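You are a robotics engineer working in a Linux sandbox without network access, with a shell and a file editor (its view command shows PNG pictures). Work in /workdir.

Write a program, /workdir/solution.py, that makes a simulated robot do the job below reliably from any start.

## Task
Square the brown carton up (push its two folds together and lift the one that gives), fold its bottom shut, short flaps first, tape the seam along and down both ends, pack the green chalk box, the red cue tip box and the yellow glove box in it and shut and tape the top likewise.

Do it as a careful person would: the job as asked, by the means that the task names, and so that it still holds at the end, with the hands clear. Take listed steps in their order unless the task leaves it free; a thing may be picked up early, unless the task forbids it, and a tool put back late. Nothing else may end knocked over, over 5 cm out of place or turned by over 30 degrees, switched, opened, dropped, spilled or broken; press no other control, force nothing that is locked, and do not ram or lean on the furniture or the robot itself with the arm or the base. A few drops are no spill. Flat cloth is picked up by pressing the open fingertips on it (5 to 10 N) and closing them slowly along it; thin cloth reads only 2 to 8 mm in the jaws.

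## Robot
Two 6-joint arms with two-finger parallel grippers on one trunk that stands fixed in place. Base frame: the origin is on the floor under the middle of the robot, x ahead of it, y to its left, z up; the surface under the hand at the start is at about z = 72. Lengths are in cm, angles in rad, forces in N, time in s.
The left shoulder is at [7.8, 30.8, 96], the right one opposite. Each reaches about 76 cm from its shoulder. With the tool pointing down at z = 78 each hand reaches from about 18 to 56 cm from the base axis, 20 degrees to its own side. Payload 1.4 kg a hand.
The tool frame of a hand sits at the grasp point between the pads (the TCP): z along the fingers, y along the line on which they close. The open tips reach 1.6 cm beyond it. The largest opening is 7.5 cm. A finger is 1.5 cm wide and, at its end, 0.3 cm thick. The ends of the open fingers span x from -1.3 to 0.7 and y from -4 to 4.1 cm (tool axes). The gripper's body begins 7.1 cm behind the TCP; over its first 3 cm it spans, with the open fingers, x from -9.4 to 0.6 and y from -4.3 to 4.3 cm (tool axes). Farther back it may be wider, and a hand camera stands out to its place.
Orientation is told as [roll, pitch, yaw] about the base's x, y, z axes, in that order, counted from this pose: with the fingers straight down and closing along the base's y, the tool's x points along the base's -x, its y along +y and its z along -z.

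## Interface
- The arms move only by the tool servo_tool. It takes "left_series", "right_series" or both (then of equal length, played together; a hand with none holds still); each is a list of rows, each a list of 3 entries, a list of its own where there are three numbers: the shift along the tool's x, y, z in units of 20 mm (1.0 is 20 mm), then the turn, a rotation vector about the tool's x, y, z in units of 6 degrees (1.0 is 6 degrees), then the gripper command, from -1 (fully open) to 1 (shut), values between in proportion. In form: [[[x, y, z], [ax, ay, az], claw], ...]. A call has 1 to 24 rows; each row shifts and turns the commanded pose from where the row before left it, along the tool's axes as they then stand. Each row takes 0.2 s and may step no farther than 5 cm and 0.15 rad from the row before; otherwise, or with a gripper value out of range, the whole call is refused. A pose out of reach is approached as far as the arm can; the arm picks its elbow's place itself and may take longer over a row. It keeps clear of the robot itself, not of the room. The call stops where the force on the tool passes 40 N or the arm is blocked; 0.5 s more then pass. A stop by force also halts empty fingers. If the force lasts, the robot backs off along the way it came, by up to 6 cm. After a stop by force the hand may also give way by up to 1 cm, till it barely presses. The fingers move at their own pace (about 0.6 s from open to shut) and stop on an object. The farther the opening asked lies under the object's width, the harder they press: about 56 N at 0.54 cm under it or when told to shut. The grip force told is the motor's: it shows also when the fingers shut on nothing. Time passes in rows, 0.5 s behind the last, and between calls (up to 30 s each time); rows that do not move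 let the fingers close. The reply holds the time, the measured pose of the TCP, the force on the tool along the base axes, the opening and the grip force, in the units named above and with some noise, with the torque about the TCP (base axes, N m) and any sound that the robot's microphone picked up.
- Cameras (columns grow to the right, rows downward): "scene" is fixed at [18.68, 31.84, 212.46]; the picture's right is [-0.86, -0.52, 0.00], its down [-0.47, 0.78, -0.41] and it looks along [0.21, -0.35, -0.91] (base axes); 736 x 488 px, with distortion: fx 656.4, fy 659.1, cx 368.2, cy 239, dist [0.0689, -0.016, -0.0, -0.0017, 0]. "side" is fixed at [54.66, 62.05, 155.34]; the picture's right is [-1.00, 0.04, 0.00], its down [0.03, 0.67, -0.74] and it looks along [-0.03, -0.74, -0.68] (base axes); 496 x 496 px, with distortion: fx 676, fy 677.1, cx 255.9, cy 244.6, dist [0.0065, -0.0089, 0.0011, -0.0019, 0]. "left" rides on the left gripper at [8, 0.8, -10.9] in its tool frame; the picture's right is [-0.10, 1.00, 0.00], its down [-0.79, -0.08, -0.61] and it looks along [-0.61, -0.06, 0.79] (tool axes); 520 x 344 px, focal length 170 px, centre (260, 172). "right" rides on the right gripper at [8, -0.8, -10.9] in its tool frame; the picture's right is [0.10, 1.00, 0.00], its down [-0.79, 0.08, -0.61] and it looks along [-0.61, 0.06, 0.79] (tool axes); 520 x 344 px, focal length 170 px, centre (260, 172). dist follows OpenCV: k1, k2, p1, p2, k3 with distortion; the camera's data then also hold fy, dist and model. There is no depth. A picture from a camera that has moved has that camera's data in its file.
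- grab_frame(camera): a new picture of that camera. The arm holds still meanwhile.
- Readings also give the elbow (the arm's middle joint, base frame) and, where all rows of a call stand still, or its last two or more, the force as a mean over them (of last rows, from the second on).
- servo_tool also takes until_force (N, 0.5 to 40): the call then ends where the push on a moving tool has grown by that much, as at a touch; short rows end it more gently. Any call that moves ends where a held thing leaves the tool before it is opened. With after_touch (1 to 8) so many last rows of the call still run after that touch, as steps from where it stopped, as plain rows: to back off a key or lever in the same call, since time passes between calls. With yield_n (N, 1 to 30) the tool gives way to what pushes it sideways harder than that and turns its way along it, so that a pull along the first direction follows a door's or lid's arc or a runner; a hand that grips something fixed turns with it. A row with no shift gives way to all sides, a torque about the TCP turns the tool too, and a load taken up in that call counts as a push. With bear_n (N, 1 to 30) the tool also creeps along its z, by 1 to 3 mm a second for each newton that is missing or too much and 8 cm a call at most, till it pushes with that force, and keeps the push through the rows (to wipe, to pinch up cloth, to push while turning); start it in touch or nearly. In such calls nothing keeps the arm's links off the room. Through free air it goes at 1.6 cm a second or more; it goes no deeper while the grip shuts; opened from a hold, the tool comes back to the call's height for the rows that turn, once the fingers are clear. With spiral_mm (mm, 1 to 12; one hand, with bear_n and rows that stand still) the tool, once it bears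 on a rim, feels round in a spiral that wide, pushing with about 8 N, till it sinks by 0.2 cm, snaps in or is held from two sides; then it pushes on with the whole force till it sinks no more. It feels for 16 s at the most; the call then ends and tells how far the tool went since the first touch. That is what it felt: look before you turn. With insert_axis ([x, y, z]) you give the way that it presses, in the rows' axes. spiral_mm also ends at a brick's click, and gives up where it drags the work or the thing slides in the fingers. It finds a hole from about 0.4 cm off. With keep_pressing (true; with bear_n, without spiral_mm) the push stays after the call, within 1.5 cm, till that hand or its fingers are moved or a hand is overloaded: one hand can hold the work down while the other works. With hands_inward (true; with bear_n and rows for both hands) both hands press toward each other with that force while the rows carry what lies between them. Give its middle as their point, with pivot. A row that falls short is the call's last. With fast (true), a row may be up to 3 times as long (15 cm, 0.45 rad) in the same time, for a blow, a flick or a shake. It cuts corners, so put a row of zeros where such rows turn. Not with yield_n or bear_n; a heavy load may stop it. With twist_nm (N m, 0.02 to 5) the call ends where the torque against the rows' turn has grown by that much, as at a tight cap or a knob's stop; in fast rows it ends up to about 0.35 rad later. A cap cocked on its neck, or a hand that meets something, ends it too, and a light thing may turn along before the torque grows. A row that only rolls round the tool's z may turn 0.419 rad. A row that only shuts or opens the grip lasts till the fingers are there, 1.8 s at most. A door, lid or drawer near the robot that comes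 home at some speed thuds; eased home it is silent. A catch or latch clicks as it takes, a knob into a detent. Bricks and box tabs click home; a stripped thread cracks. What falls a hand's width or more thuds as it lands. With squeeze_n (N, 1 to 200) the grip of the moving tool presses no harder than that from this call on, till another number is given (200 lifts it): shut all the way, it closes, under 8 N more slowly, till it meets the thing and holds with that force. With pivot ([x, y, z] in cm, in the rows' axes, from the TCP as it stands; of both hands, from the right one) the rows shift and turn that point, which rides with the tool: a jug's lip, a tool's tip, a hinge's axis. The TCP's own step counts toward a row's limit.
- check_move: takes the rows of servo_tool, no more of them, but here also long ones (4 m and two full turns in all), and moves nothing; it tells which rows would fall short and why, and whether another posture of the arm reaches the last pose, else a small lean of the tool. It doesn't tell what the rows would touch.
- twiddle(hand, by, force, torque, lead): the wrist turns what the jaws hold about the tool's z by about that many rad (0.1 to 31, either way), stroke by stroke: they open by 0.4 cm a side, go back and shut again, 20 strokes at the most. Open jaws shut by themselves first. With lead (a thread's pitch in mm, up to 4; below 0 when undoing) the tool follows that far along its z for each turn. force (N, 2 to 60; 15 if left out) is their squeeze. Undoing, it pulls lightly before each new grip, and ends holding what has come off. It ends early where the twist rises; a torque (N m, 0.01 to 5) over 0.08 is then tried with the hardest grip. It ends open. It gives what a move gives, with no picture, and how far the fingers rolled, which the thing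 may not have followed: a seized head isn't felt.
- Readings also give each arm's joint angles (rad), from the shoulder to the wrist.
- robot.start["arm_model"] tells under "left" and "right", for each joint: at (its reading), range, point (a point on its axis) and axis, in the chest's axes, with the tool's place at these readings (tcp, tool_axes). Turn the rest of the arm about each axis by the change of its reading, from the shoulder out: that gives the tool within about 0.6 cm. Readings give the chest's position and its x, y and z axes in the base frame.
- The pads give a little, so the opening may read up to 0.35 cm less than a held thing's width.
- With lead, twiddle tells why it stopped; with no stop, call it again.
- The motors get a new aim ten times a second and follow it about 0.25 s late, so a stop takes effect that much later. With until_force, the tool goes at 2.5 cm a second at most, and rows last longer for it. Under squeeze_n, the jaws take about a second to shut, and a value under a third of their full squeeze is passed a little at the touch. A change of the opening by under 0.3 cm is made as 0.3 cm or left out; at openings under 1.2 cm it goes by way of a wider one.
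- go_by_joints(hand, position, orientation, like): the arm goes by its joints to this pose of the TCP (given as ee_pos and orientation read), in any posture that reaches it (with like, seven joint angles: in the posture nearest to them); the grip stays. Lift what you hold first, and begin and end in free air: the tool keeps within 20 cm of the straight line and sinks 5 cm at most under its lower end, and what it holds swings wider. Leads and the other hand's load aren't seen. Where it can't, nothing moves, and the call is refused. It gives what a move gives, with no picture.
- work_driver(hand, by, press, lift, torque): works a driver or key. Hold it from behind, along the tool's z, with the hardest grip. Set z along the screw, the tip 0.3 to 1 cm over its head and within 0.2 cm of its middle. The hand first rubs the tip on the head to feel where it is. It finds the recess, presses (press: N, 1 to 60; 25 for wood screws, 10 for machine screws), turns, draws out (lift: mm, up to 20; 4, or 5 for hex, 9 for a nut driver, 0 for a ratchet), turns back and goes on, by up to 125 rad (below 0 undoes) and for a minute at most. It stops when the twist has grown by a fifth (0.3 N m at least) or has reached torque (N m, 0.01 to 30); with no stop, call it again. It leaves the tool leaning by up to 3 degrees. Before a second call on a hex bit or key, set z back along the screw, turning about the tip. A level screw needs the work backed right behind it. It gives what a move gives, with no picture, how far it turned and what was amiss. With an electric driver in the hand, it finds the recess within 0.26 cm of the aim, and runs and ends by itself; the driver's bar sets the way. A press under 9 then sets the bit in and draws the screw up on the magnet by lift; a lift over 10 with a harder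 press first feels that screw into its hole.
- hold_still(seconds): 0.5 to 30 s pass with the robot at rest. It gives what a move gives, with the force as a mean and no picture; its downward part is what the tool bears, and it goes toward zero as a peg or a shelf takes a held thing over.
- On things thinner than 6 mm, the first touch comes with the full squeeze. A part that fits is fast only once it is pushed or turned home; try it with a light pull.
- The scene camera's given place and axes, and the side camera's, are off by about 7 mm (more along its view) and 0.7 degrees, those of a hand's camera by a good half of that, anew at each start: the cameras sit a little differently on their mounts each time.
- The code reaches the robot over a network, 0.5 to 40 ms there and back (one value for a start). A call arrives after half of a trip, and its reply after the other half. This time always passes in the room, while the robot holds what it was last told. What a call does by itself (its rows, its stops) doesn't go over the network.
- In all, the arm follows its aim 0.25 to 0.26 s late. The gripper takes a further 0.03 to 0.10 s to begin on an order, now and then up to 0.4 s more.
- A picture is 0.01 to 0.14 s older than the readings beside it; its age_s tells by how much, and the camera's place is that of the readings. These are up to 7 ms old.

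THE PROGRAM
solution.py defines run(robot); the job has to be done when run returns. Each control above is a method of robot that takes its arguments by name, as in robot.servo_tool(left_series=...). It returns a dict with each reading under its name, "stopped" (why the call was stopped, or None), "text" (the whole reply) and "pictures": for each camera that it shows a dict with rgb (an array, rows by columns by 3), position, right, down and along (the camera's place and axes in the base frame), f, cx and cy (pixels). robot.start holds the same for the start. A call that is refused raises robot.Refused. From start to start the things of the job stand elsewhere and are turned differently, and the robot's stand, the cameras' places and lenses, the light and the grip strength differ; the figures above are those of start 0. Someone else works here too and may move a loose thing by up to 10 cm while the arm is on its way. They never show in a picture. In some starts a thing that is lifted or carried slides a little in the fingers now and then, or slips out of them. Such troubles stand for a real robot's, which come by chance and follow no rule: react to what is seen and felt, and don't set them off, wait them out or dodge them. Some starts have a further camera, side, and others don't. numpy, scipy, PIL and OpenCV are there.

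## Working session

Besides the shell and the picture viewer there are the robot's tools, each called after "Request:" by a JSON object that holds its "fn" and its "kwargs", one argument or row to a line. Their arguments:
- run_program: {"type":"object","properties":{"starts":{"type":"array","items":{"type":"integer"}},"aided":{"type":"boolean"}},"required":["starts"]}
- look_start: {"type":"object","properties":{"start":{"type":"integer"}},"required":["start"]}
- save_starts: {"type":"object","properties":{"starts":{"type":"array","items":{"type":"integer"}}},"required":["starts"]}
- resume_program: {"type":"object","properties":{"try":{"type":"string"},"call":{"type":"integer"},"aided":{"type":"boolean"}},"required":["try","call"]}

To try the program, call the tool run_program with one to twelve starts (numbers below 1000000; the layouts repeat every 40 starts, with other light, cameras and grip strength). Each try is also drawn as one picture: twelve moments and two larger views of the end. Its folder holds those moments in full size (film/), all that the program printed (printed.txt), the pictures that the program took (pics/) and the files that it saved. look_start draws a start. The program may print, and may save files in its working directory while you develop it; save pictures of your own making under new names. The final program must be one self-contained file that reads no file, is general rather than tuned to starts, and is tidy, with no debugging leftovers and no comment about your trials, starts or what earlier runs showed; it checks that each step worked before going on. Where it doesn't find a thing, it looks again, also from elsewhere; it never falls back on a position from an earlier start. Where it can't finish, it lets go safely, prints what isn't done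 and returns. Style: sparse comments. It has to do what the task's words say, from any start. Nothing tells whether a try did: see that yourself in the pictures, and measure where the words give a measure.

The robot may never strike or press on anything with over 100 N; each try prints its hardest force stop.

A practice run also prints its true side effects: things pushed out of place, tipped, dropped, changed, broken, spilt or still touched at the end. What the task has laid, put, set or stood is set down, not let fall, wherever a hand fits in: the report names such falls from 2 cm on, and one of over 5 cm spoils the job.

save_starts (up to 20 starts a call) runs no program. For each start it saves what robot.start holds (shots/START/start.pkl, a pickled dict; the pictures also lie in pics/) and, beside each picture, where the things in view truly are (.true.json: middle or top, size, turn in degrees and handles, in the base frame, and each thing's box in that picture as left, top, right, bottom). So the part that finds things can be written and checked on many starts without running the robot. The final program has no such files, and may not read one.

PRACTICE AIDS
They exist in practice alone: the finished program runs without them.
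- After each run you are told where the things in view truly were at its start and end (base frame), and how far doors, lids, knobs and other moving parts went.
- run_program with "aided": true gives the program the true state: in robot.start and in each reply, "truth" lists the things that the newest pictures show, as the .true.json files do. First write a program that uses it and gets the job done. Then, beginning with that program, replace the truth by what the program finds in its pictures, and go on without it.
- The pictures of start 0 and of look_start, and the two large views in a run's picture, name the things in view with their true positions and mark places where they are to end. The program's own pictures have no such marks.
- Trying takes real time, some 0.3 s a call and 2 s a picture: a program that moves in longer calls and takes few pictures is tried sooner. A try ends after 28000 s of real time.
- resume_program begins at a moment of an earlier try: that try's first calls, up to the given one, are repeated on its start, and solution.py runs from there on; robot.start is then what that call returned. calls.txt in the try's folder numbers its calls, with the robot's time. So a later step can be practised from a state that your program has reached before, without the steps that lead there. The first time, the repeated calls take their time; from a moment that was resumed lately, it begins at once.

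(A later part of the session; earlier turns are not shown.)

```bash
cd /workdir && cat src/b_arm.py
```

```text
# ---------------------------------------------------------------- motion

Way = namedtuple('Way', 'p R opening force at', defaults=(None,) * 5)
Load = namedtuple('Load', 'weight centre balls thing origin', defaults=(None, None))
EMPTY = Load(0, 0 * Z, NOTHING)
MOST_LEAD = .49


class Arms:
    """Moves the hands in true coordinates, allowing for joint offsets, friction, loads and pushes."""

    def __init__(self, robot):
        self.robot, self.read, self.heard = robot, dict(robot.start), []
        self.load = {h: EMPTY for h in HANDS}
        self.opening = {h: self.read[h + '_opening'] for h in HANDS}
        self.sent, self.aim, self.drag, self.wrench, self.unsure = {}, {}, {}, {}, {}
        for h in HANDS:
            self.reset(h)

    def angles(self, h):
        return np.delete(self.read[h + '_joint angles'], 2) + OFFSET[h]

    def reset(self, h):
        self.sent[h], self.aim[h] = self.angles(h) - OFFSET[h], self.angles(h)
        self.drag[h], self.wrench[h], self.unsure[h] = np.zeros(6), np.zeros(6), True

    def correct(self, h, offset, shift):
        self.aim[h] = self.aim[h] + offset
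        OFFSET[h], SHIFT[h] = OFFSET[h] + offset, SHIFT[h] + shift

    def pose(self, h):
        return chain(h, self.angles(h))[:2]

    def goal(self, h):
        return chain(h, self.aim[h])[:2]

    def hull(self, h):
        return hull(chain(h, self.angles(h)), self.width(h), self.load[h].balls)

    def width(self, h):
        return self.read[h + '_opening']

    def give(self, h, direction):
        """How far (cm) a newton bends the arm in a direction."""
        c = chain(h, self.aim[h])
        return (chain(h, self.aim[h] + spring(h, c, direction)).P - c.P) @ direction

    def carrying(self, *hands):
        return any(self.load[h].weight for h in hands)

    def note(self, reply):
        self.read.update({k: v for k, v in reply.items() if k != 'pictures'})
        self.heard += [sound.strip() for sound in str(reply.get('heard') or '').split(',') if sound]

    def wait(self, seconds):
        self.note(self.robot.hold_still(seconds=seconds))

    def lead(self, h, Q, opening, wrenches):
        """The joint commands under which the arm comes to the true angles Q and exerts the wrenches."""
        c, load, drags = chain(h, Q), self.load[h], []
        for step in np.diff(np.vstack([self.aim[h], Q]), axis=0):
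            drags.append(np.clip((drags[-1] if drags else self.drag[h]) + step / (.3 * DEG), -1, 1))
        weight = load.weight * Z
        free = Q + (FRICTION_LOADED if load.weight > 2 else FRICTION) * drags
        free += spring(h, c, weight + 0 * c.P, np.cross(c.R @ load.centre / 100, weight))
        push = spring(h, c, wrenches[:, :3], wrenches[:, 3:])
        push /= np.maximum(norm(push, axis=1, keepdims=True) / MOST_LEAD, 1)
        tries = limited(h, free + np.linspace(1, 0, 11)[:, None, None] * push, .01)
        allowed = guard(h, tries, opening) > 0
        allowed[-1] = True
        return tries[allowed.argmax(0), np.arange(len(Q))] - OFFSET[h], drags[-1]

    def play(self, tracks, leeway=3, **options):
        """Run tracks of (true joint angles, opening, wrench), one a hand; rows may fall a little short."""
        tracks = {h: [np.array(column) for column in zip(*track)] for h, track in tracks.items()}
        led, needs = {}, []
        for h, (Q, openings, wrenches) in tracks.items():
            commands, self.drag[h] = self.lead(h, Q, openings.max(), wrenches)
            led[h] = np.vstack([self.sent[h], commands])
            c = chain(h, led[h])
            needs += [norm(np.diff(c.P, axis=0), axis=1) / 4.5,
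                      norm(rotvec(np.swapaxes(c.R[:-1], 1, 2) @ c.R[1:]), axis=1) / .135]
        parts = np.maximum(np.ceil(np.max(needs, 0)), 1).astype(int)
        steps = [(i, (k + 1) / n) for i, n in enumerate(parts) for k in range(n)]
        for first in range(0, len(steps), 24):
            batch, rows, sent = steps[first:first + 24], {}, {}
            for h, (_, openings, _) in tracks.items():
                sent[h] = np.array([self.sent[h]] + [led[h][i] * (1 - u) + led[h][i + 1] * u for i, u in batch])
                c = chain(h, sent[h])
                back = np.swapaxes(c.R[:-1], 1, 2)
                shifts = (back @ np.diff(c.P, axis=0)[..., None])[..., 0] / 2
                turns = rotvec(back @ c.R[1:]) / (6 * DEG)
                rows[h + '_series'] = [[s.tolist(), t.tolist(), float(np.clip(1 - openings[i] / 3.75, -1, 1))]
                                       for s, t, (i, _) in zip(shifts, turns, batch)]
            try:
                reply = self.robot.servo_tool(**rows, **options)
            except self.robot.Refused as refusal:
                raise Trouble(str(refusal))
            self.note(reply)
            why = reply['stopped'] or next((f'{key}: {reply[key]}' for key in reply if 'out of reach' in key), '')
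            row = re.search(r'row (\d+)', why)
            done = min(int(row[1]), len(batch)) if row else len(batch)
            end = batch[done - 1][0]
            for h, (Q, openings, wrenches) in tracks.items():
                self.sent[h], self.aim[h] = sent[h][done], Q[end]
                self.opening[h], self.wrench[h] = openings[end], wrenches[end]
                if reply['stopped'] and f'({OTHER[h]} hand)' not in why:
                    self.reset(h)
                elif why:
                    self.sent[h], self.unsure[h] = sent[h][done - 1:done + 1].mean(0), True
            short = re.search(r'short by ([\d.]+) cm', why)
            lacking = float(short[1]) + .2 if short else 1 if 'left the tool' in why and not self.carrying(*tracks) else np.inf
            if lacking < min(leeway, 1.5):
                rest = {h: list(zip(*track))[min(end + bool(short), len(track[0]) - 1):] for h, track in tracks.items()}
                return self.play(rest, leeway - lacking, **options) if end + bool(short) < len(parts) else None
            if why:
                raise Trouble(why)

    def move(self, step=2.5, swing=.09, rows=1, squeeze=None, **hands):
        """Lead hands in straight lines through ways; what a way leaves out stays as it is."""
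        hands = {h: [ways] if isinstance(ways, Way) else ways for h, ways in hands.items()}
        now = {h: (*self.goal(h), self.opening[h], self.wrench[h]) for h in hands}
        tracks = {h: [] for h in hands}
        for i in range(max(map(len, hands.values()))):
            then, count = {}, rows
            for h, ways in hands.items():
                way = ways[i] if i < len(ways) else Way()
                p, R, opening = (old if new is None else new for old, new in zip(now[h], way[:3]))
                wrench = now[h][3]
                if way.force is not None:
                    wrench = np.r_[way.force, np.cross(0 * Z if way.at is None else way.at - p, way.force) / 100]
                then[h] = p, R, opening, wrench
                count = max(count, norm(p - now[h][0]) / step, norm(rotvec(now[h][1].T @ R)) / swing,
                            norm((wrench - now[h][3])[:3]) / 1.5, norm((wrench - now[h][3])[3:]) / .3)
            count = int(np.ceil(count - 1e-6))
            u = np.arange(1, count + 1)[:, None] / count
            for h in hands:
                (p0, R0, _, w0), (p1, R1, opening, w1) = now[h], then[h]
                Q = joints(h, p0 + (p1 - p0) * u, R0 @ Rotation.from_rotvec(rotvec(R0.T @ R1) * u).as_matrix())[0]
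                if norm(chain(h, Q[-1]).P - p1) > 3 or slack(h, Q).min() < -.15:
                    raise Trouble(f'the {h} hand cannot reach')
                tracks[h] += [(limited(h, q), opening, w0 + (w1 - w0) * k) for q, k in zip(Q, u)]
            now = then
        self.play(tracks, **({} if squeeze is None else {'squeeze_n': squeeze}))

    def grip(self, h, opening, squeeze=200):
        self.move(rows=4 if opening else 7, squeeze=squeeze, **{h: Way(opening=opening)})

    def withdraw(self, h):
        """Draw a hand back or up, whichever there is room for."""
        p, R = self.goal(h)
        shifts = np.array([2 * Z - 5 * R[:, 2], -5 * R[:, 2], 5 * Z, 4 * Z + 3 * X, 4 * Z - 3 * X, 3 * Z, Z - 2 * R[:, 2]])
        Q, margin = joints(h, p + shifts, np.broadcast_to(R, (len(shifts), 3, 3)))
        body = hull(chain(h, Q), self.width(h), self.load[h].balls)
        spare = np.min([10 * margin, guard(h, Q, self.width(h)), apart(body, self.hull(OTHER[h])) - .5], 0)
        if spare.max() > 0:
            self.move(step=1.5, **{h: Way(p + shifts[(spare > 0).argmax()], force=0 * Z)})

    def let_go(self):
        """Ease off, open hands that carry nothing, and draw back."""
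        with suppress(Trouble):
            self.move(rows=4, **{h: Way(*self.pose(h), force=0 * Z) for h in HANDS})
        for h in HANDS:
            if not self.carrying(h) and self.width(h) < 7:
                with suppress(Trouble):
                    self.grip(h, min(self.width(h) + 3.5, 7.5))
            with suppress(Trouble):
                self.withdraw(h)

    def settle(self, h):
        """After a stop the pose that the robot holds as its command is not known; name it anew."""
        self.reset(h)
        c = chain(h, self.sent[h])
        try:
            self.note(self.robot.go_by_joints(
                hand=h, position=(c.P - SHIFT[h]).tolist(), like=np.insert(self.sent[h], 2, 0).tolist(),
                orientation=Rotation.from_matrix(c.R * [-1, 1, -1]).as_euler('xyz').tolist()))
            self.unsure[h] = False
        except self.robot.Refused:
            pass

    def glide(self, **routes):
        """Follow routes of joint angles through free air; hands given together arrive together."""
        fine, count = {}, 1
        for h, route in routes.items():
            if self.unsure[h]:
                self.settle(h)
            points = np.vstack([self.aim[h]] + list(route))
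            Q = np.vstack([np.linspace(a, b, 20) for a, b in zip(points, points[1:])])
            c = chain(h, Q)
            pace = np.max([norm(np.diff(c.P, axis=0), axis=1) / 3.6, abs(np.diff(Q, axis=0)).max(1) / .11,
                           norm(rotvec(np.swapaxes(c.R[:-1], 1, 2) @ c.R[1:]), axis=1) / .11], 0)
            fine[h] = Q, np.r_[0, np.cumsum(pace + 1e-9)] * (1.25 if self.load[h].weight else 1)
            count = max(count, int(np.ceil(fine[h][1][-1])))
        u = np.r_[np.arange(1, count) / count, 1 - .35 / count, 1]
        self.play({h: [(q, self.opening[h], np.zeros(6)) for q in np.transpose([np.interp(u * t[-1], t, j) for j in Q.T])]
                   for h, (Q, t) in fine.items()})

    def route(self, h, goal, blocks, other, opening, seed):
        """Joint angles that lead to the goal, and by how much they lack the room that is wanted."""
        rng, start, held, weights = np.random.default_rng(seed), self.aim[h], self.load[h].balls, vec(1.5, 1.5, 1.2, .8, .8, .4)
        blocks = list(blocks) + [TOP]

        def clear(Q):
            c = chain(h, Q)
            body = np.concatenate([skin(c, opening, held), links(c)], -2)
            return np.stack([room(body, blocks), np.minimum(guard(h, Q, opening), room(body, [PLATE])) + 1,
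                             apart(hull(c, opening, held), other) - 1.2], -1)

        ends = clear(np.array([start, goal])) - .3

        def lack(Q):
            eased = [e + 5 * norm((Q - q) * weights, axis=-1)[..., None] for e, q in zip(ends, (start, goal))]
            return np.maximum(np.minimum(3, np.minimum(*eased)) - clear(Q), 0).max(-1)

        plain, drawn = [start, goal], []
        for q, far in ((start, goal), (goal, start)):
            c = chain(h, q)
            shifts = np.vstack([vec([8, 0], [16, 0], [24, 0], [2, -6], [6, -11]) @ [Z, c.R[:, 2]], rng.uniform(.2, 1, (120, 1)) * (
                5 * rng.normal(size=(120, 3)) + rng.uniform([0, -12], [20, 0], (120, 2)) @ [Z, c.R[:, 2]])])
            near = joints(h, c.P + shifts, np.broadcast_to(c.R, (125, 3, 3)))[0]
            plain.append(limited(h, near[:5], .02))
            drawn.append(near[5:] + (far - q) * rng.uniform(0, .6, (120, 6)) * (rng.random((120, 1)) < .5))
        between = start + (goal - start) * rng.random((160, 6)) + rng.normal(size=(160, 6)) * [.25, .2, .3, .3, .25, .2]
        drawn = limited(h, np.vstack(drawn + [between - rng.random((160, 1)) * [0, .5, .2, 0, 0, 0]]), .08)
        nodes = np.vstack(plain + [drawn[np.argsort(lack(drawn) + .01 * rng.random(len(drawn)))[:40 + 35 * seed]]])
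        length = norm((nodes[:, None] - nodes) * weights, axis=-1)
        lacks, checked, best = 0 * length, set(), (np.inf, None, None)
        for attempt in range(120):
            if attempt == 1:
                u = np.linspace(0, 1, 12)[1:, None, None, None] ** 2
                lacks[:2] = np.maximum(lacks[:2], lack(nodes[:2, None] * (1 - u) + nodes * u).max(0))
                lacks[:, :2] = lacks[:2].T
            if attempt == 12:
                i, j = np.triu_indices(len(nodes))
                lacks[i, j] = lacks[j, i] = np.maximum(lacks[i, j], lack((nodes[i] + nodes[j]) / 2))
            before, path = dijkstra(length + .1 + 4 * lacks, indices=1, return_predecessors=True)[1], [0]
            while path[-1] != 1:
                path.append(before[path[-1]])
            edges = list(zip(path, path[1:]))
            fresh = set(edges) - checked
            for i, j in fresh:
                lacks[i, j] = lacks[j, i] = lack(np.linspace(nodes[i], nodes[j], int(length[i, j] * 16) + 3)).max()
            checked |= fresh
            total = sum(length[e] + .1 + 4 * lacks[e] for e in edges)
            if total < best[0]:
                best = total, nodes[path[1:]], max(lacks[e] for e in edges)
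            if not fresh or total < length[0, 1] + .2:
                break
        return best[1:]

    def travel(self, h, goal, blocks, opening=None):
        """Go through free air to a way, or to joint angles."""
        if isinstance(goal, Way):
            opening, (goal, margin) = goal.opening, joints(h, goal.p, goal.R)
            if margin < -.03:
                raise Trouble(f'the {h} hand cannot reach')
        opening = self.opening[h] if opening is None else opening
        for seed in range(3):
            route, lack = self.route(h, limited(h, goal), blocks, self.hull(OTHER[h]), max(opening, self.width(h)), seed)
            if lack < 1.6 + .4 * seed:
                self.opening[h] = opening
                try:
                    return self.glide(**{h: route})
                except Trouble as trouble:
                    if 'out of reach' not in str(trouble):
                        raise
        raise NoWay(f'the {h} hand finds no free way')
```

```bash
cd /workdir && cat src/e_things.py src/g_bench.py
```

```text
# ---------------------------------------------------------------- the things on the table

class Thing:
    """Something whose numbers x begin with its place and turn on the table."""
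    turns, ahead, floor = (0, -22, 22), 0, 0

    def __init__(self, x):
        self.x = vec(*x)

    @property
    def at(self):
        return vec(self.x[0], self.x[1], TABLE)

    @property
    def axes(self):
        return spin(2, self.x[2] * DEG)

    def but(self, values, first=0):
        """A copy with some of the numbers changed."""
        other = copy.copy(self)
        other.x = np.r_[self.x[:first], values, self.x[first + np.size(values):]]
        return other

    def blocks(self):
        return [b @ self.axes.T + [self.at, 0 * Z, 0 * Z, 0 * Z] for b in self.parts()]

    def outline(self, x=None):
        """Points that cover its foot, for any number of poses."""
        x = self.x if x is None else x
        return place(x[..., :1] * X + x[..., 1:2] * Y + (TABLE + 1) * Z, spin(2, x[..., 2] * DEG), self.rim())

    def rim(self):
        corners = np.vstack([SIGNS @ b for b in self.parts()])
        low, high = corners.min(0), corners.max(0)
        xs, ys = (np.linspace(a, b, int((b - a) / 2.5) + 2) for a, b in zip(low[:2], high[:2]))
        return np.vstack([np.transpose(combinations(*grid, [0])) for grid in (
            (xs, ys[[0, -1]]), (xs[[0, -1]], ys[1:-1]), (xs[2:-1:2], ys[2:-1:2]))])

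    def meeting(self, poses, blocks, margin=1):
        """How much more than now its foot reaches into the blocks, at the worst pose of each way."""
        worst = np.max([intrusion(self.outline(x), blocks, margin) for x in poses], 0)
        return np.maximum(worst - intrusion(self.outline(), blocks, margin), 0)

    def toward(self, goals, count):
        return [self.x[:3] + u * (goals[..., :3] - self.x[:3]) for u in np.arange(1, count + 1) / count]

    def carried(self, start, p, R):
        """Its pose on the table under a hand that took it at the start."""
        Q = R @ start.R.T
        return vec(*(p + Q @ (self.at - start.p))[:2], bearing(Q @ self.axes[:, 0]))

    def gap(self, x):
        """How far (cm) its ends lie from where they would be at x."""
        return norm(self.outline() - self.outline(x), axis=-1).max(-1)


class Box(Thing):
    spread, turns, across, least, pressure = (1, 1, 12), (0, 45, 90, 135), 5, .25, 7

    def __init__(self, paint):
        super().__init__([0, 0, 0])
        self.name, self.paint, self.size = paint + ' box', paint, BOXES[paint]
        self.height = self.size[2]

    def parts(self):
        return [block((self.floor + self.height / 2) * Z, *np.diag(self.size / 2))]

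    def shape(self, x):
        return {self.paint: posed(x, faces((self.floor + self.height / 2) * Z, self.size))}


def drum(middle, radius, height):
    """The top and the side of an upright cylinder as four-cornered pieces."""
    rim = middle + radius * heading(np.arange(0, 361, 40))
    return np.concatenate([disc(middle, radius), np.stack([rim[:-1], rim[1:], rim[1:] - height * Z, rim[:-1] - height * Z], 1)])


ROLLER = vec(10.4, -5.9, 3)
STRIP = vec([[4.1, 3.5, .6], [4.1, 3.5, 5.3], [11.3, -5.1, 5.3], [11.3, -5.1, .6]])
GUN_PAINTS = {'roll': np.concatenate([drum(5.4 * Z, 5.45, 4.9), STRIP]), 'dark': drum(ROLLER + 2.6 * Z, 1.3, 5.2),
              'red': np.concatenate([disc(5.45 * Z, 3.75), faces(vec(-13, -2.6, 2.9), vec(12, 1.9, 2.8))])}


class Gun(Thing):
    """It lies on its side; its axes start under the roll's middle, with x toward the nose."""
    name, paint, spread, height, across, least = 'tape gun', 'roll', (1, 1, 5), 4, 10, .25
    turns = 0, -12, 12, -24, 24

    @staticmethod
    def middle(x):
        return x[..., :2] + (spin(2, x[..., 2] * DEG) @ vec(-3.7, -.9, 0))[..., :2]

    def near(self, x, far, turned):
        return norm(self.middle(self.x) - self.middle(x)) < far and abs(self.x[2] - x[2]) < turned

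    def parts(self):
        return [block(2.8 * Z, 5.4 * heading(a), 3.1 * heading(a + 90), 2.8 * Z) for a in (0, 60, 120)] + [
            block(vec(7.4, -4.9, 2.9), 4.2 * X, 2.2 * Y, 2.9 * Z),
            block(vec(7, -1.4, 2.9), 5.6 * heading(-50), heading(40), 2.9 * Z), block(vec(-12.2, -2.6, 2.2), 6.9 * X, Y, 2.2 * Z)]

    def rim(self):
        return np.vstack([5.4 * heading(np.arange(0, 360, 30)), np.linspace([-6, -2.6, 0], [-19.1, -2.6, 0], 5),
                          vec([0, 0, 0], [4.3, -6.5, 0], [7.8, -7, 0], [11.6, -7, 0], [11.6, -4.5, 0], [8.9, -2.3, 0], [6.5, .6, 0])])

    def shape(self, x):
        return {paint: posed(x, pieces) for paint, pieces in GUN_PAINTS.items()}


class Carton(Thing):
    """Made of sheets, each given by its middle and two half edges."""
    name, paint, least = 'carton', 'brown', .55

    def parts(self):
        return [block(m, a, b, .2 * unit(np.cross(a, b))) for m, a, b in zip(*(s[0] for s in self.sheets(self.x[None])))]

    def shape(self, x):
        m, a, b = self.sheets(x)
        return {'brown': posed(x, np.stack([m - a - b, m + a - b, m + a + b, m - a + b], -2))}


class Lying(Carton):
    """On its front wall, whose middle is its place; x[3] is how far its end walls have risen."""
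    spread, height, across, ahead = (1, 1, 3, 2), .8, 22, 7.5

    def sheets(self, x):
        rise = tilted(X, Z, x[:, 3])
        end = (11 + .3 * rise[:, 2:]) * X
        ring = np.stack([.8 * Z - end, -end, end, end + 15 * rise + .8 * Z, 15 * rise + .8 * Z - end, .8 * Z - end], 1)
        return (ring[:, 1:] + ring[:, :-1]) / 2, np.diff(ring, axis=1) / 2, np.broadcast_to(12.55 * Y, (len(x), 5, 3))


class Standing(Carton):
    """x[3] is its skew, and x[4:] are the angles of its upper flaps: the short ones, then the long ones.

    Only a long flap that is half shut shows well in its outline; the others are known from what the hands have done."""
    height, across = 8, 16

    @property
    def spread(self):
        return np.r_[1, 1, 4, 3, .01, .01, np.where((self.x[6:] > 8) & (self.x[6:] < 89), 10, .01)]

    def __init__(self, x, upright=False):
        super().__init__(x)
        self.upright, self.top = upright, 10.7 if upright else 18.1

    def sheets(self, x):
        long, short = np.broadcast_to(11.3 * X, (len(x), 3)), 7.7 * heading(x[:, 3] - 90)
        out, along = np.stack([long, -long, short, -short], 1), np.stack([short, -short, -long, long], 1)
        flap, wall = 3.75 * tilted(Z, unit(np.cross(along, Z)), x[:, 4:]), 0 * out + self.top / 2 * Z
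        hinge = out * [.98, .97, 1] + (self.top - vec(.7, .7, .3, .3))[:, None] * Z
        found = [(out + wall, along, wall), (hinge + flap, .96 * along, flap)]
        if self.upright:
            found.append((0 * out[:, :1] + .6 * Z, long[:, None], short[:, None]))
        return [np.concatenate(column, 1) for column in zip(*found)]

    def rim(self):
        return Thing.rim(self.but([0, 90, 90, 90, 90], 3))

    def side(self, k):
        """The outward direction of wall k, and the middle of its flap's crease."""
        d = heading(self.x[2] + (0, 180, -90, 90)[k])
        return d, self.at + (11.1 * d + (self.top - .8) * Z if k < 2 else 7.4 * d + (self.top - .4) * Z)

    def on_flap(self, k, angle, radius, gap):
        """A point over the outer face of flap k, and that face's direction."""
        d, crease = self.side(k)
        face = tilted(d, Z, angle)
        return crease + radius * tilted(Z, -d, angle) + gap * face, face


# ---------------------------------------------------------------- keeping track of the table

# Joint angles from which the hand cameras see the table from many sides; the last ones are the arms' rest.
TOUR = {'left': vec([.21, -.35, 2.18, .69, .85, -1.83], [.31, .71, .62, 1.42, .96, -1.59], [.74, -.03, 1.65, 1.06, 1.61, -1.8],
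                    [1.1, -.55, 2.46, .4, 2.14, -1.68], [.4, -.05, 1.74, .76, 1.26, .23], [.51, .72, .58, 1.35, 1.24, -.08],
                    [.12, .48, 1.13, 1.41, .8, 1.74], [.33, -.47, 2.37, .36, 1.07, 1.66], [1.04, -.6, 2.5, .19, 1.72, 1.39],
                    [.15, .28, 1.3, 1.18, 1.33, -.3], [.05, 0, 1.65, 1.15, 1, -.2]),
        'right': vec([.19, -.09, 1.63, 1.09, 1.33, -.15], [1.05, -.56, 2.17, .99, 2.1, -.2], [.95, -.4, 1.98, 1.4, 2.12, 1.71],
                     [.1, .23, 1.27, 1.41, 1.56, 1.88], [-.56, -.05, 1.85, 1.32, .7, 1.82], [-.6, -.2, 1.7, 1.5, 1.6, 1.5],
                     [-.5, .05, 1.45, 1.5, 1.6, -1.5], [.13, .43, 1.09, 1.36, 1.5, -1.88], [.71, -.46, 2.12, .91, 1.95, -1.86],
                     [-.57, -.5, 2.1, 1.19, .88, -1.77], [-.35, -.1, 1.72, 1.35, .95, -.7])}
UNSEEN = block(vec(70, 0, 85), 55 * X, 150 * Y, 13 * Z)
EYE, GAZE = vec(8, 0, -10.9), unit(vec(-.22, 0, 1))


class Bench:
    """What lies where."""

    def __init__(self, arms):
        self.arms, self.eyes, self.white = arms, Eyes(arms), {}
        self.carton, self.gun, self.boxes = Lying([0, 0, -135, 2]), Gun([0, 0, -45]), [Box(paint) for paint in BOXES]
        self.fixed, self.loose, self.sights = [TOP, UNSEEN], [], []
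        self.scene = vec(*arms.robot.start['pictures']['scene']['position'])

    def blocks(self, *without):
        without += tuple(load.thing for load in self.arms.load.values())
        return self.fixed + [grown(b, .6) for thing in self.loose if thing not in without and not thing.floor for b in thing.blocks()]

    def inside(self, points):
        """How far points lie from the table's front edge and from its left one."""
        return (points - self.corner) @ self.inward.T

    def safe(self, points):
        return self.inside(points).min((-1, -2)) + 2

    def go(self, h, goal):
        """Take a hand somewhere; tells whether the other one had to give way."""
        try:
            return self.arms.travel(h, goal, self.blocks())
        except NoWay:
            self.arms.travel(OTHER[h], TOUR[OTHER[h]][-1], self.blocks())
            self.arms.travel(h, goal, self.blocks())
            return True

    def set_down(self, h, way=None):
        """Set down what a hand holds, by default where it was taken."""
        arms, load = self.arms, self.arms.load[h]
        way = way or load.origin
        self.go(h, Way(way.p + 7 * Z, way.R))
        arms.move(step=1.5, **{h: Way(way.p + 1.5 * Z)})
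        arms.move(step=.4, **{h: Way(way.p - .3 * Z)})
        arms.load[h], load.thing.x = EMPTY, load.thing.carried(load.origin, *way[:2])
        arms.move(rows=2, **{h: Way()})
        arms.grip(h, way.opening)
        arms.move(**{h: Way(way.p + 7 * Z)})

    def tour(self):
        arms, views = self.arms, []
        for h in HANDS:
            p = arms.goal(h)[0]
            arms.move(**{h: Way(vec(*p[:2], max(p[2], 103.5)) + 3 * unit((BASE[h] - p) * [1, 1, 0]))})
        for h in HANDS:
            arms.travel(h, TOUR[h][-1], [UNSEEN])
        for h in HANDS:
            for angles in TOUR[h]:
                arms.travel(h, angles, [UNSEEN])
                views.append(self.eyes.shoot(h))
        return views + [self.eyes.shoot('scene')]

    def survey(self):
        views = self.tour()
        points = self.eyes.calibrate(views)
        for camera in (*HANDS, 'scene'):
            plain = np.vstack([cv2.remap(view.rgb, np.float32(view.project(GRID[25:55, 50:90])), None, 1).reshape(-1, 3)
                               for view in views if view.camera == camera]).astype(float)
            self.white[camera] = np.median(plain[(plain.min(1) > 70) & (plain.max(1) < 1.3 * plain.min(1))], 0)
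        sights = [Sight(view, self.white[view.camera]) for view in views]
        self.corner, away = table_corner(sights)
        self.furnish(away, leaflet(points))
        back, along = np.moveaxis(self.inside(GRID), -1, 0)
        table = (back > 0) & (back < 42) & (along > 0)
        for thing, where in ((self.carton, table & (along < 60)), (self.gun, table & (along > 45) & (GRID[..., 1] < -20) & (GRID[..., 0] > 7)),
                             *((box, table & (along < 35)) for box in self.boxes)):
            self.find(thing, sights, where)
            self.loose.append(thing)
        self.fence()

    def furnish(self, away, tent):
        """Beyond the table's left edge there is a rail, and at its back the leaflet."""
        along = np.cross(away, Z)
        self.inward = np.array([away, along])
        self.fixed = [TOP, block(self.corner + 30 * away - 30.5 * along, 90 * away, 30 * along, 9 * Z)] + (
            tent or [block(self.corner + 50 * away + 40 * along, 12 * away, 30 * along, 27 * Z)])

    def fence(self):
        """What lies beyond the gun is not part of the job."""
        away, along = self.inward
        self.fixed.append(block(self.corner + 40 * away + (self.inside(self.gun.at)[1] + 42) * along, 40 * away, 30 * along, 7 * Z))

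    def search(self, thing, sights, where):
        blocks = self.blocks(thing)[1:]
        at = peak(np.where(where, heat(sights, thing.paint, thing.height, blocks), np.float32(-1)), thing.across)
        sights = sorted(sights, key=lambda sight: -sight.shows(at + thing.height * Z, thing.across / 2))[:6]
        tries = [fit(sights, thing.shape, [*(at - thing.ahead * heading(yaw))[:2], yaw, *thing.x[3:]],
                     2.5 * vec(*thing.spread), blocks, 10) for yaw in thing.x[2] + vec(*thing.turns)]
        return fit(sights, thing.shape, max(tries, key=lambda found: found.score).x, thing.spread, blocks)

    def find(self, thing, sights, where):
        found = self.search(thing, sights, where)
        thing.x = found.x
        if found.fill < thing.least:
            self.look(thing)

    def glance(self, thing, doubt=1, around=False):
        """Find a thing anew from where the hands are; gives how far off it was, or None if it is not seen well."""
        sights = self.sights = [Sight(self.eyes.shoot(camera), self.white[camera]) for camera in (*HANDS, 'scene')]
        found = fit(sights, thing.shape, thing.x, doubt * vec(*thing.spread), self.blocks(thing)[1:])
        if around and (found.fill < thing.least + .15 or thing.gap(found.x) > 3):
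            other = self.search(thing, sights, norm(GRID - thing.at - thing.ahead * thing.axes[:, 0], axis=-1) < 16)
            found = other if other.score > found.score + 3 else found
        if found.fill < thing.least or found.seen < .5 or thing.gap(found.x) > 3 and not around:
            return None
        off, thing.x = thing.gap(found.x), found.x
        return off

    def tape_seen(self):
        """What the last pictures say for tape (up to 1) or against it: at four spots of the seam, and down the two ends."""
        u, v, top = self.carton.side(0)[0], self.carton.side(2)[0], self.carton.at + self.carton.top * Z
        spots = [(top + along * u, Z) for along in (-8.5, -3, 3, 8.5)] + [(top + 11.4 * out - 1.8 * Z, out) for out in (u, -u)]
        votes = [[cv2.remap(sight.map('tape'), np.float32([sight.view.project(spot + np.outer((-1, 0, 1), v))]), None, 1).mean()
                  for sight in self.sights if unit(sight.view.C - spot) @ out > .2] for spot, out in spots]
        return vec(*(max(filter(None, row), default=0) for row in votes))

    def watch(self, h, thing, avoid=NOTHING, variant=0):
        """Take a hand to where its camera sees a thing and the scene camera still does."""
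        arms, point = self.arms, thing.at + thing.height * Z + thing.ahead * thing.axes[:, 0]
        R = cone(-Z, (0, 15, 30, 45, 60), 8)
        i, far = combinations(range(len(R)), vec(20, 27, 36) + thing.across)
        R, gaze = R[i], R[i] @ GAZE
        P = point - far[:, None] * gaze - R @ EYE
        wanted = unit(heading(SIDE[h] * (70 + 40 * variant)) - 1.3 * Z)
        rays = (thing.outline() + thing.height / 2 * Z - P[:, None]) @ R - EYE
        missed = (abs(np.arctan2(-rays[..., 0], rays[..., 2]) / DEG - 11) > 17).mean(1)
        cost = (3 * (1 - gaze @ wanted) + .2 * norm(joints(h, P, R)[0] - arms.aim[h], axis=1) + 4 * missed
                + (far - thing.across > 30) / 2 + np.maximum(SIDE[h] * P[:, 1], 0) / 12)
        load = arms.load[h]
        options = rate(h, [Stage(P, R, self.blocks() + [PLATE], 7.5, 0 * Z, load.balls)], cost, 200)
        hulls, line = options.hulls[0], unit(self.scene - point)
        aside = (norm(np.cross(hulls[..., :3] - point, line), axis=-1) - hulls[..., 3]).min(1)
        spare = np.minimum(options.room, apart(hulls, np.vstack([arms.hull(OTHER[h]), avoid])) - 3.5)
        best = (1.5 * worth(spare) - options.cost + .15 * np.minimum(aside, thing.across)).argmax()
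        i = options.index[best]
        goal = Way(P[i], R[i], None if load.weight else 7.5) if spare[best] > 0 else TOUR[h][-1]
        self.go(h, goal)

    def look(self, thing, doubt=1.5):
        """Look at a thing with all cameras, and again from elsewhere if it is not seen well."""
        for variant in (0, -1, 1):
            for h in HANDS:
                try:
                    self.watch(h, thing, variant=variant)
                except Trouble:
                    self.arms.let_go()
            if self.glance(thing, doubt, True) is not None:
                return
        raise Trouble(f'the {thing.name} is not to be seen')
```

```bash
cd /workdir && sed -n 1,330p src/f_steps.py
```

```text
# ---------------------------------------------------------------- opening the carton

# A step as planned: the least room it leaves, where the hands begin, the action, and the room that a lone hand takes.
Plan = namedtuple('Plan', 'room ready act sweep cost', defaults=(NOTHING, 0))
FREE = Way(force=0 * Z)


def lone(options, ready, act):
    return Plan(options.room[0], ready, act, np.vstack([hulls[0] for hulls in options.hulls]), options.cost[0])


def better(plans):
    return max(plans, key=lambda plan: worth(plan.room) - plan.cost)


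def dragging(carton, goal, blocks):
    """Both hands press on the flat carton and draw it toward a pose."""
    options, tracks = {}, {}
    poses, up = [carton.but(x) for x in [carton.x[:3]] + carton.toward(goal, 4)], 15 * np.sin(carton.x[3] * DEG) * Z
    for h, along in (('left', (-8, -3, 2)), ('right', (12, 17, 22))):
        R = tacky(cone(-Z, (15, 35, 55), 8))
        i, s, t = combinations(range(len(R)), along, (-3.5, 3.5))
        spots = np.c_[s, t, np.interp(s, [-11, 4], [.8, 1.3])]
        tracks[h] = R[i], [tcp(place(pose.at, pose.axes, spots), R[i], -Z) for pose in poses]
        options[h] = rate(h, [Stage(P + 1.2 * Z, R[i], blocks, 0, -9 * Z) for P in tracks[h][1][::2]],
                          .03 * abs(s - 7.5 + 12 * -SIDE[h]) + R[i, 2, 2] + 1)
    *picks, spare = pair(options['left'], options['right'], [(k, k) for k in range(3)])
    tracks = {h: (tracks[h][0][i], np.array(tracks[h][1])[:, i]) for h, i in zip(HANDS, picks)}

    def act(arms):
        arms.move(step=1, **{h: Way(P[0] + Z) for h, (_, P) in tracks.items()})
        arms.move(step=.4, **{h: Way(P[0], force=-9 * Z) for h, (_, P) in tracks.items()})
        arms.move(step=.7, **{h: [Way(q, force=-9 * Z + 4.5 * (q - p) / max(norm(q - p), .5)) for p, q in zip(P, P[1:])]
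                              for h, (_, P) in tracks.items()})
        arms.move(**{h: [Way(force=-6 * Z), Way(P[-1] + Z, force=0 * Z), Way(P[-1] + 4 * Z + up)] for h, (_, P) in tracks.items()})
        return poses[-1]

    return Plan(spare, {h: Way(P[0] + 3 * Z + up, R, 0) for h, (R, P) in tracks.items()}, act)


def near_fold(carton, angle):
    e = carton.axes[:, 0]
    return carton.at + 11 * e + .4 * Z + 15 * tilted(e, Z, angle)


def strength(h, P, R, push):
    """How hard a hand can push before its joints lag too far."""
    return MOST_LEAD / norm(spring(h, chain(h, joints(h, P, R)[0]), push + 0 * P), axis=-1)


def squaring(carton, blocks, higher=0, squeeze=32):
    """The fingertips push the two folds together, and the right one lifts the fold that gives.

    That takes least force with the tips' leading edges level with the creases. So the tips stand on the table, leaning
    as far as puts those edges there, and the right one then stays in the notch that opens at its fold."""
    e, t, _ = carton.axes.T
    L = cone(-Z, (25, 35, 45, 55), 24)
    lead, low, vague = nose(L, e, .8)
    far = carton.at - 11 * e + low[:, None] * Z - lead
    bears = strength('left', far, L, e) + 4
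    stop = rate('left', [Stage(far - 2 * e + Z, L, blocks), Stage(far - e + Z, L, blocks + carton.but(85, 3).blocks(), 0, 24 * e)],
                10 * np.maximum(abs(low - .38) - .06, 0) + 8 * vague + np.maximum(squeeze - bears, 0) / 3)
    lean, side, roll = combinations((12, 18, 24, 30, 36), np.arange(-40, 41, 10), np.arange(0, 360, 15))
    R = {a: frame(tilted(tilted(-Z, -e, np.interp(a, [20, 60], [1, 0]) * (lean - 12) + 12), t, side), x=tilted(-t, -e, roll))
         for a in (2, 14, 20, 30, 40, 55, 70, 82)}
    lead, over, vague = nose(R[2], -e, 1.3)
    close, edge = carton.at + 26 * e + over[:, None] * Z - lead, apply(np.swapaxes(R[2], 1, 2), lead)
    P = {a: near_fold(carton, a) - .2 * Z * (a > 25) - apply(R[a], edge) for a in R}
    pushes = strength('right', P[14], R[14], -e)
    lift = rate('right', [Stage(close + 2 * e + .8 * Z, R[2], blocks), Stage(P[14], R[14], blocks, 0, -28 * e)]
                + [Stage(P[a], R[a], blocks) for a in (40, 82)],
                8 * vague + 4 * np.maximum(abs(over - .85 - higher) - .07, 0) + 8 * np.maximum(over - .92 - higher, 0)
                + abs(side) / 100 + np.maximum(squeeze - pushes, 0) / 3)
    i, j, spare = pair(stop, lift, [(0, 0)] + [(1, k) for k in range(4)])
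    first, folds, squeeze = {'left': L[i], 'right': R[2][j]}, {'left': far[i], 'right': close[j]}, min(squeeze, bears[i], pushes[j])
    feet, hover = {h: folds[h] + 2.3 * SIDE[h] * e for h in HANDS}, .85 + higher - over[j]

    def act(arms):
        def given():
            tips = [p + Q @ (first[h].T @ (carton.at + s * e - folds[h])) for h, s in (('left', -11), ('right', 26))
                    for p, Q in [arms.pose(h)]]
            return 37 - norm(tips[0] - tips[1])

        def arc(*stations):
            pushes = [f * unit(carton.at - 11 * e - near_fold(carton, a)) for a, f in stations]
            arms.move(step=1, left=[Way(force=-.9 * (push @ e) * e - 5 * Z) for push in pushes],
                      right=[Way(P[a][j] + error['right'], R[a][j], force=push) for (a, _), push in zip(stations, pushes)])

        arms.move(step=1, **{h: Way(p + 1.6 * Z) for h, p in feet.items()})
        arms.move(step=.3, **{h: Way(p - .2 * Z, force=-3 * Z) for h, p in feet.items()})
        error = {h: (arms.pose(h)[0] - p + .1 * Z) * Z for h, p in feet.items()}
        if max(abs(error[h][2]) for h in HANDS) > 1.2:
            raise Trouble('a fingertip has not come down on the table')
        start, down = {h: folds[h] + error[h] for h in HANDS}, -3 * Z * (hover < .15)
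        start['right'] += hover * Z * (hover >= .15)
        arms.move(step=.4, left=Way(start['left'], force=e - 4 * Z), right=Way(start['right'], force=down - e))
        arms.move(left=[Way(force=7 * e - 5 * Z), Way(force=13 * e - 5 * Z)], right=[Way(force=down - 7 * e), Way(force=down - 14 * e)])
        before = given()
        if before > 3.5:
            raise Trouble('a fingertip has slipped over its fold')
        arms.move(step=.5, left=[Way(), Way(force=(squeeze - 3) * e - 6 * Z)],
                  right=[Way(start['right'] + 1.5 * Z), Way(start['right'] + 3 * Z, force=-squeeze * (e + .08 * Z))])
        arms.wait(2.5)
        arc((20, 22), (30, 15), (40, 12))
        if not .8 < given() - before < 6:
            arms.move(step=1, left=[Way(), FREE], right=[Way(start['right'] + .5 * Z, first['right'], force=-10 * e), FREE])
            raise Trouble('the folds do not give')
        arc((55, 9), (70, 7), (82, 5))
        arms.wait(3)
        arc((70, 2), (55, 1), (40, 0))
        arms.move(left=Way(feet['left'] + 3 * Z, force=0 * Z), right=Way(P[30][j] + 3.5 * e, R[40][j]))
        return carton.but(30, 3)

    cost = stop.cost[stop.index == i][0] + lift.cost[lift.index == j][0]
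    return Plan(min(spare, max(2.2 - .6 * cost, -1)), {h: Way(feet[h] + 4 * Z, first[h], 0) for h in HANDS}, act)


def on_end_wall(carton, R, angle, gap):
    """The TCP for a finger that leans on the near end wall, or on the fold above it while the wall overhangs."""
    e = carton.axes[:, 0]
    finger = np.maximum(angle, np.arctan2(-R[..., 2, 2], -R[..., 2] @ e) / DEG)
    return tcp(near_fold(carton, angle) - 1.8 * tilted(e, Z, finger) + gap * tilted(-Z, e, finger), R)


def overfolding(carton, blocks):
    """The left hand pins a flap while the right one pushes the walls past square, so that they stay square."""
    (e, t, _), rest = carton.axes.T, min(carton.x[3], 80)
    L, off = near(frame(t - Z, x=e), 32)
    i, along = combinations(range(len(L)), (-2, 1, 4))
    L, pins = L[i], tcp(carton.at + along[:, None] * e - 11.2 * t + .4 * Z, L[i], -Z)
    walls = blocks + carton.but(rest, 3).blocks()
    pin = rate('left', [Stage(pins + 1.2 * Z - 5 * L[..., 2], L, walls),
                        Stage(pins + 1.2 * Z, L, walls + carton.but(137, 3).blocks(), 0, -10 * Z)], off[i] + abs(along - 1) / 15)
    lean, side, roll = combinations((9, 20, 30), np.arange(-30, 31, 10), (-15, 0, 15, 30, 45))
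    R = frame(tilted(tilted(-Z, -e, lean), t, side), x=tilted(-t, -e, roll))
    push = rate('right', [Stage(on_end_wall(carton, R, a, gap), R, blocks + carton.but(a, 3).blocks())
                          for a, gap in ((rest, 3), (90, 2), (112, 2), (135, 2))], lean / 60 + abs(side) / 50 + abs(roll) / 90)
    i, j, spare = pair(pin, push, [(0, 0)] + [(1, k) for k in range(4)])
    L, pin, R = L[i], pins[i], R[j]

    def arc(angles, force):
        return [Way(on_end_wall(carton, R, a, .5), force=force * tilted(Z, -e, max(a, 90))) for a in angles]

    def act(arms):
        arms.move(step=1.2, left=Way(pin + Z), right=Way(on_end_wall(carton, R, rest, 1)))
        arms.move(step=.4, left=Way(pin, force=-10 * Z))
        arms.move(step=1.2, right=arc(np.linspace(rest + 5, 135, 12), 3))
        arms.wait(6)
        arms.move(step=1.5, right=arc(range(125, 74, -10), 0) + [Way(on_end_wall(carton, R, 75, 3) + 2 * Z)])
        arms.move(left=[Way(pin + Z, force=0 * Z), Way(pin + Z - 5 * L[:, 2])])
        return carton.but(87, 3)

    return Plan(spare, {'left': Way(pin + Z - 5 * L[:, 2], L, 0), 'right': Way(on_end_wall(carton, R, rest, 3), R, 0)}, act)


def carry(arms, h, ways):
    """Pinch a flap at the first way, take it through the others and let go."""
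    arms.move(step=1.5, **{h: ways[0]})
    arms.grip(h, 0, 25)
    if arms.width(h) > 1.5:
        raise Trouble('the fingers have not closed on the flap')
    arms.move(step=1, swing=.06, **{h: ways[1:-2]})
    arms.move(step=.5, swing=.05, **{h: ways[-2:]})
    arms.grip(h, 3.5)
    arms.withdraw(h)


def standing_up(carton, goal, blocks, safe):
    """One hand takes an end flap, tips the carton up, bottom uppermost, and drags it square toward the goal."""
    (e, t, _), middle, plans = carton.axes.T, carton.at + 7.7 * Z, []
    corners = SIGNS[:, 1:] * [11.4, 12.55, 7.7] @ carton.axes.T
    edges = np.vstack([(corners + corners[np.arange(8) ^ k]) / 2 for k in (0, 1, 2, 4)])
    for h in HANDS:
        g, whole = SIDE[h], wrap(goal[2] - carton.x[2], 180)
        yaws = np.unique(np.r_[whole * np.linspace(0, 1, 6), (whole - 180 * np.sign(whole)) * np.linspace(0, 1, 6)])
        lean, flip, yaw, share, aside = combinations((30, 45, 60), (1, -1), yaws, (1, .5, 0), (0, -4, 4))
        R = frame(tilted(-Z, t, lean), y=flip[:, None] * e)
        pinch = g * 11 * e + 7 / np.tan(carton.x[3] * DEG) * e - 9.6 * t - .7 * Z
        end = carton.at + share[:, None] * (vec(*goal[:2], TABLE) - carton.at) + aside[:, None] * t
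        drag = g * np.cross(heading(carton.x[2] + yaw), Z)

        def pose(angle, at, up):
            Q = turn(Z, yaw * np.clip((angle - 40) / 50, 0, 1)) @ turn(-e, angle)
            return at + (12.55 * np.sin(angle * DEG) + 7.7 * np.cos(angle * DEG) + up) * Z, Q

        poses = [pose(a, carton.at + (end - 4 * drag - carton.at) * a / 90, max(a - 78, 0) / 8) for a in range(0, 91, 10)]
        poses += [pose(90, end - 4 * drag, 0), pose(90, end + 2 * drag, 0)]
        P, Rs = [m + Q @ pinch for m, Q in poses], [Q @ R for _, Q in poses]
        swept = np.concatenate([place(m, Q, edges) for m, Q in poses[2::2] + poses[-1:]], 1)
        cost = (norm(end[:, :2] - goal[:2], axis=1) / 2 + abs(wrap(yaw - whole, 180)) / 8 + abs(lean - 45) / 30
                + 15 * intrusion(swept, blocks[1:]) + 30 * np.maximum(-safe(swept[:, -len(edges):]), 0))
        options = rate(h, [Stage(P[0] - 7 * R[..., 2], R, blocks + carton.blocks(), 5)]
                       + [Stage(P[k], Rs[k], blocks) for k in (0, 3, 6, 9, 10, 11)], cost, 1)
        i = options.index[0]
        ways = [Way(p[i], Q[i]) for p, Q in zip(P, Rs)]

        def act(arms, h=h, ways=ways, x=(*end[i, :2], carton.x[2] + yaw[i])):
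            carry(arms, h, ways)
            return Standing([*x, 0, 0, 0, 0, 0])

        plans.append(lone(options, {h: Way(ways[0].p - 7 * R[i, :, 2], R[i], 5)}, act))
    return better(plans)


def shifting(carton, goal, blocks, safe):
    """One hand takes a standing flap and drags the carton toward the goal, at last in the way that squares it."""
    plans, whole, goal = [], wrap(goal[2] - carton.x[2], 180), vec(*goal[:2], TABLE)
    flaps = [k for k in range(4) if abs(carton.x[4 + k]) < 25]
    squares = 0 if carton.upright or carton.x[4:6].min() > 30 else -1 if carton.x[3] > 5 else 1
    for h in HANDS:
        for k in flaps:
            d = carton.side(k)[0]
            lean, flip, share, turned = combinations(np.arange(-60, 61, 15), (1, -1), (1, .6, .3, 0), np.linspace(0, 1, 5))
            R = frame(tilted(-Z, np.cross(d, Z), lean), y=flip[:, None] * d)
            pinch = tcp(carton.on_flap(k, carton.x[4 + k], 4.5, .1)[0], R) - carton.at
            end, yaw = carton.at + share[:, None] * (goal - carton.at), whole * turned
            drag = turn(Z, yaw) @ np.cross(d, Z) * squares * (1.5 if k < 2 else -1)
            poses = [(carton.at + (end - 4 * drag - carton.at) * u, turn(Z, yaw * u)) for u in np.linspace(0, 1, 5)]
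            poses += [(end + u * drag, turn(Z, yaw)) for u in (0, 1.5)]
            P, Rs = [m + apply(Q, pinch) for m, Q in poses], [Q @ R for _, Q in poses]
            passed = [np.c_[m[:, :2], carton.x[2] + bearing(Q[..., 0])] for m, Q in poses[1:]]
            cost = (norm(end - goal, axis=1) / 2 + abs(yaw - whole) / 8 + abs(lean) / 60 + 2 * abs(squares) * (k < 2)
                    + 15 * carton.meeting(passed, blocks[1:]) + 30 * np.maximum(-safe(carton.outline(passed[-1])), 0))
            others = blocks + [b for n, b in enumerate(carton.blocks()) if n != 4 + k]
            options = rate(h, [Stage(P[0] - 5 * R[..., 2], R, others, 4.5), Stage(P[0], R, others, 4.5)]
                           + [Stage(P[n], Rs[n], blocks) for n in (2, 4, 6)], cost, 1)
            i = options.index[0]
            ways = [Way(p[i], Q[i]) for p, Q in zip(P, Rs)]

            def act(arms, h=h, ways=ways, x=(*end[i, :2], carton.x[2] + yaw[i])):
                carry(arms, h, ways)
                return carton.but(x)

            plans.append(lone(options, {h: Way(ways[0].p - 5 * R[i, :, 2], R[i], 4.5)}, act))
    if not plans:
        raise Trouble('no flap stands up to drag the carton by')
    return better(plans)


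# ---------------------------------------------------------------- folding and taping

def bend(arms, h, d, at, first=0, backed=True):
    """Push a flap in along its arc, as hard as its crease asks for; the other hand bears against that."""
    force = 4
    for angle in np.linspace(first, 90, 2 + int(85 - first) // 15)[1:]:
        way, face, along = at(angle), tilted(d, Z, angle), tilted(Z, -d, angle)
        push = -face if way.force is None else way.force
        for _ in range(4):
            arms.move(step=.7, **{h: way._replace(force=force * push), OTHER[h]: Way(force=-force * backed * (push @ d) * d)})
            off, before = arms.pose(h)[0] - arms.goal(h)[0], force
            lag = 5.5 * np.arctan2(-off @ push, 5.5 + off @ along)
            force = np.clip(force + .8 * lag / arms.give(h, unit(push)) / (push @ push), 1, 12)
            if lag < .8 or force < before + 1:
                break
        if lag > (1 if angle > 70 else 1.8) or norm(off) > 3.5:
            raise Trouble('a flap does not go down')


def over_end(carton, k, R, aside, angle, opening=7.5, gap=.2):
    """The TCP for the inner finger to push short flap k; past 90 degrees the jaws straddle the end wall."""
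    d, crease = carton.side(k)
    y = R[..., 1] * np.sign(R[..., 1] @ d)[..., None]
    aside = np.cross(d, Z) * np.asarray(aside)[..., None]
    if angle > 90:
        return tcp(crease + (.4 + gap) * d - 3.5 * Z + aside - y * opening / 2 + y * Z * opening, R)
    point = carton.on_flap(k, angle, np.interp(angle, [0, 90], [6, 5.3]), gap + .4)[0]
    return tcp(point + aside + y * (opening / 2 + .3 * np.cos(angle * DEG)), R)


def folding_shorts(carton, blocks):
    """Each hand folds a short flap in, and then both clamp them far past flat, so that they stay down.

    The right hand steadies the carton for the first flap, and that flap, held between the walls, keeps it square."""
    options, found, end = {}, {}, {'left': 0, 'right': 1}
    walls, steady = blocks + carton.blocks()[6:8], carton.x[5] < 12
    for h, k in end.items():
        d = carton.side(k)[0]
        side, lean, flip, aside = combinations(np.arange(-40, 41, 5), (0, 8, 16), (1, -1), range(-3, 4))
        square = turn(d, side) @ frame(-Z, y=flip[:, None] * d)
        R = turn(np.cross(Z, d), lean) @ square
        pinch = tcp(carton.on_flap(k, 0, 4.5, .2)[0], square)
        stages = [Stage(over_end(carton, k, R, aside, *at), R, walls, 7.5)
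                  for at in ((0, 7.5, 2.5), (45, 7.5, 1), (90, 7.5, .5), (150, 2.6, 0))]
        if h == 'right':
            stages += [Stage(pinch - back * square[..., 2], square, walls, 4) for back in (0, 5)]
        options[h], found[h] = rate(h, stages, (lean + 12 * abs(aside)) / 50 + abs(side) / 80), (R, aside, square, pinch)
    *picks, spare = pair(options['left'], options['right'], [(0, 5), (2, 4), (3, 4), (3, 0), (3, 2), (3, 3), (2, 2)])
    found = {h: [column[i] for column in found[h]] for h, i in zip(HANDS, picks)}
    square, pinch = found['right'][2:]

    def at(h, angle, opening=7.5, gap=.2, up=0):
        R, aside = found[h][:2]
        return Way(over_end(carton, end[h], R, aside, angle, opening, gap) + up * Z, R, opening)

    def push(arms, h, backed):
        arms.move(step=1.2, **{h: at(h, 0, gap=.8)})
        carton.x[4 + end[h]] = 30
        bend(arms, h, carton.side(end[h])[0], lambda angle: at(h, angle), 0, backed)
        arms.move(step=.6, **{h: [at(h, 110, 7.5, 1.8, 1.5)._replace(force=-5 * Z), at(h, 110, 6.2, .2, 1.2)]})
        if (arms.pose(h)[0] - arms.goal(h)[0])[2] > 1.5:
            raise Trouble('the fingers do not get over an end wall')

    def act(arms):
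        if steady:
            arms.move(step=1.2, right=Way(pinch))
            arms.grip('right', 0, 30)
        push(arms, 'left', steady)
        if steady:
            arms.grip('right', 4)
            wait = at('right', 0, gap=2.5)
            arms.move(right=[Way(pinch - 5 * square[:, 2]), wait._replace(p=wait.p - 3 * wait.R[:, 2]), wait])
        push(arms, 'right', True)
        arms.move(step=.6, **{h: at(h, 125, 5.6, .2)._replace(force=-3 * Z) for h in HANDS})
        arms.move(rows=6, **{h: at(h, 150, 2.6, 0)._replace(force=0 * Z) for h in HANDS})
        arms.wait(6)
        arms.move(rows=4, **{h: at(h, 125, 6, 1) for h in HANDS})
        arms.move(step=1, **{h: [at(h, 90), at(h, 90, up=4)] for h in HANDS})
        return carton.but([92, 92], 4)

    return Plan(spare, {'left': at('left', 0, gap=2.5), 'right': Way(pinch - 5 * square[:, 2], square, 4) if steady
                        else at('right', 0, gap=2.5)}, act)


def folding_long(carton, k, blocks):
    """One hand folds a long flap down and holds it there; the other one backs the opposite wall.

    The finger leans over the flap's edge and so bears down on it, since a level push would tip the carton."""
    h, (d, _), rest = HANDS[k - 2], carton.side(k), np.clip(carton.x[4 + k], -20, 60)
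```

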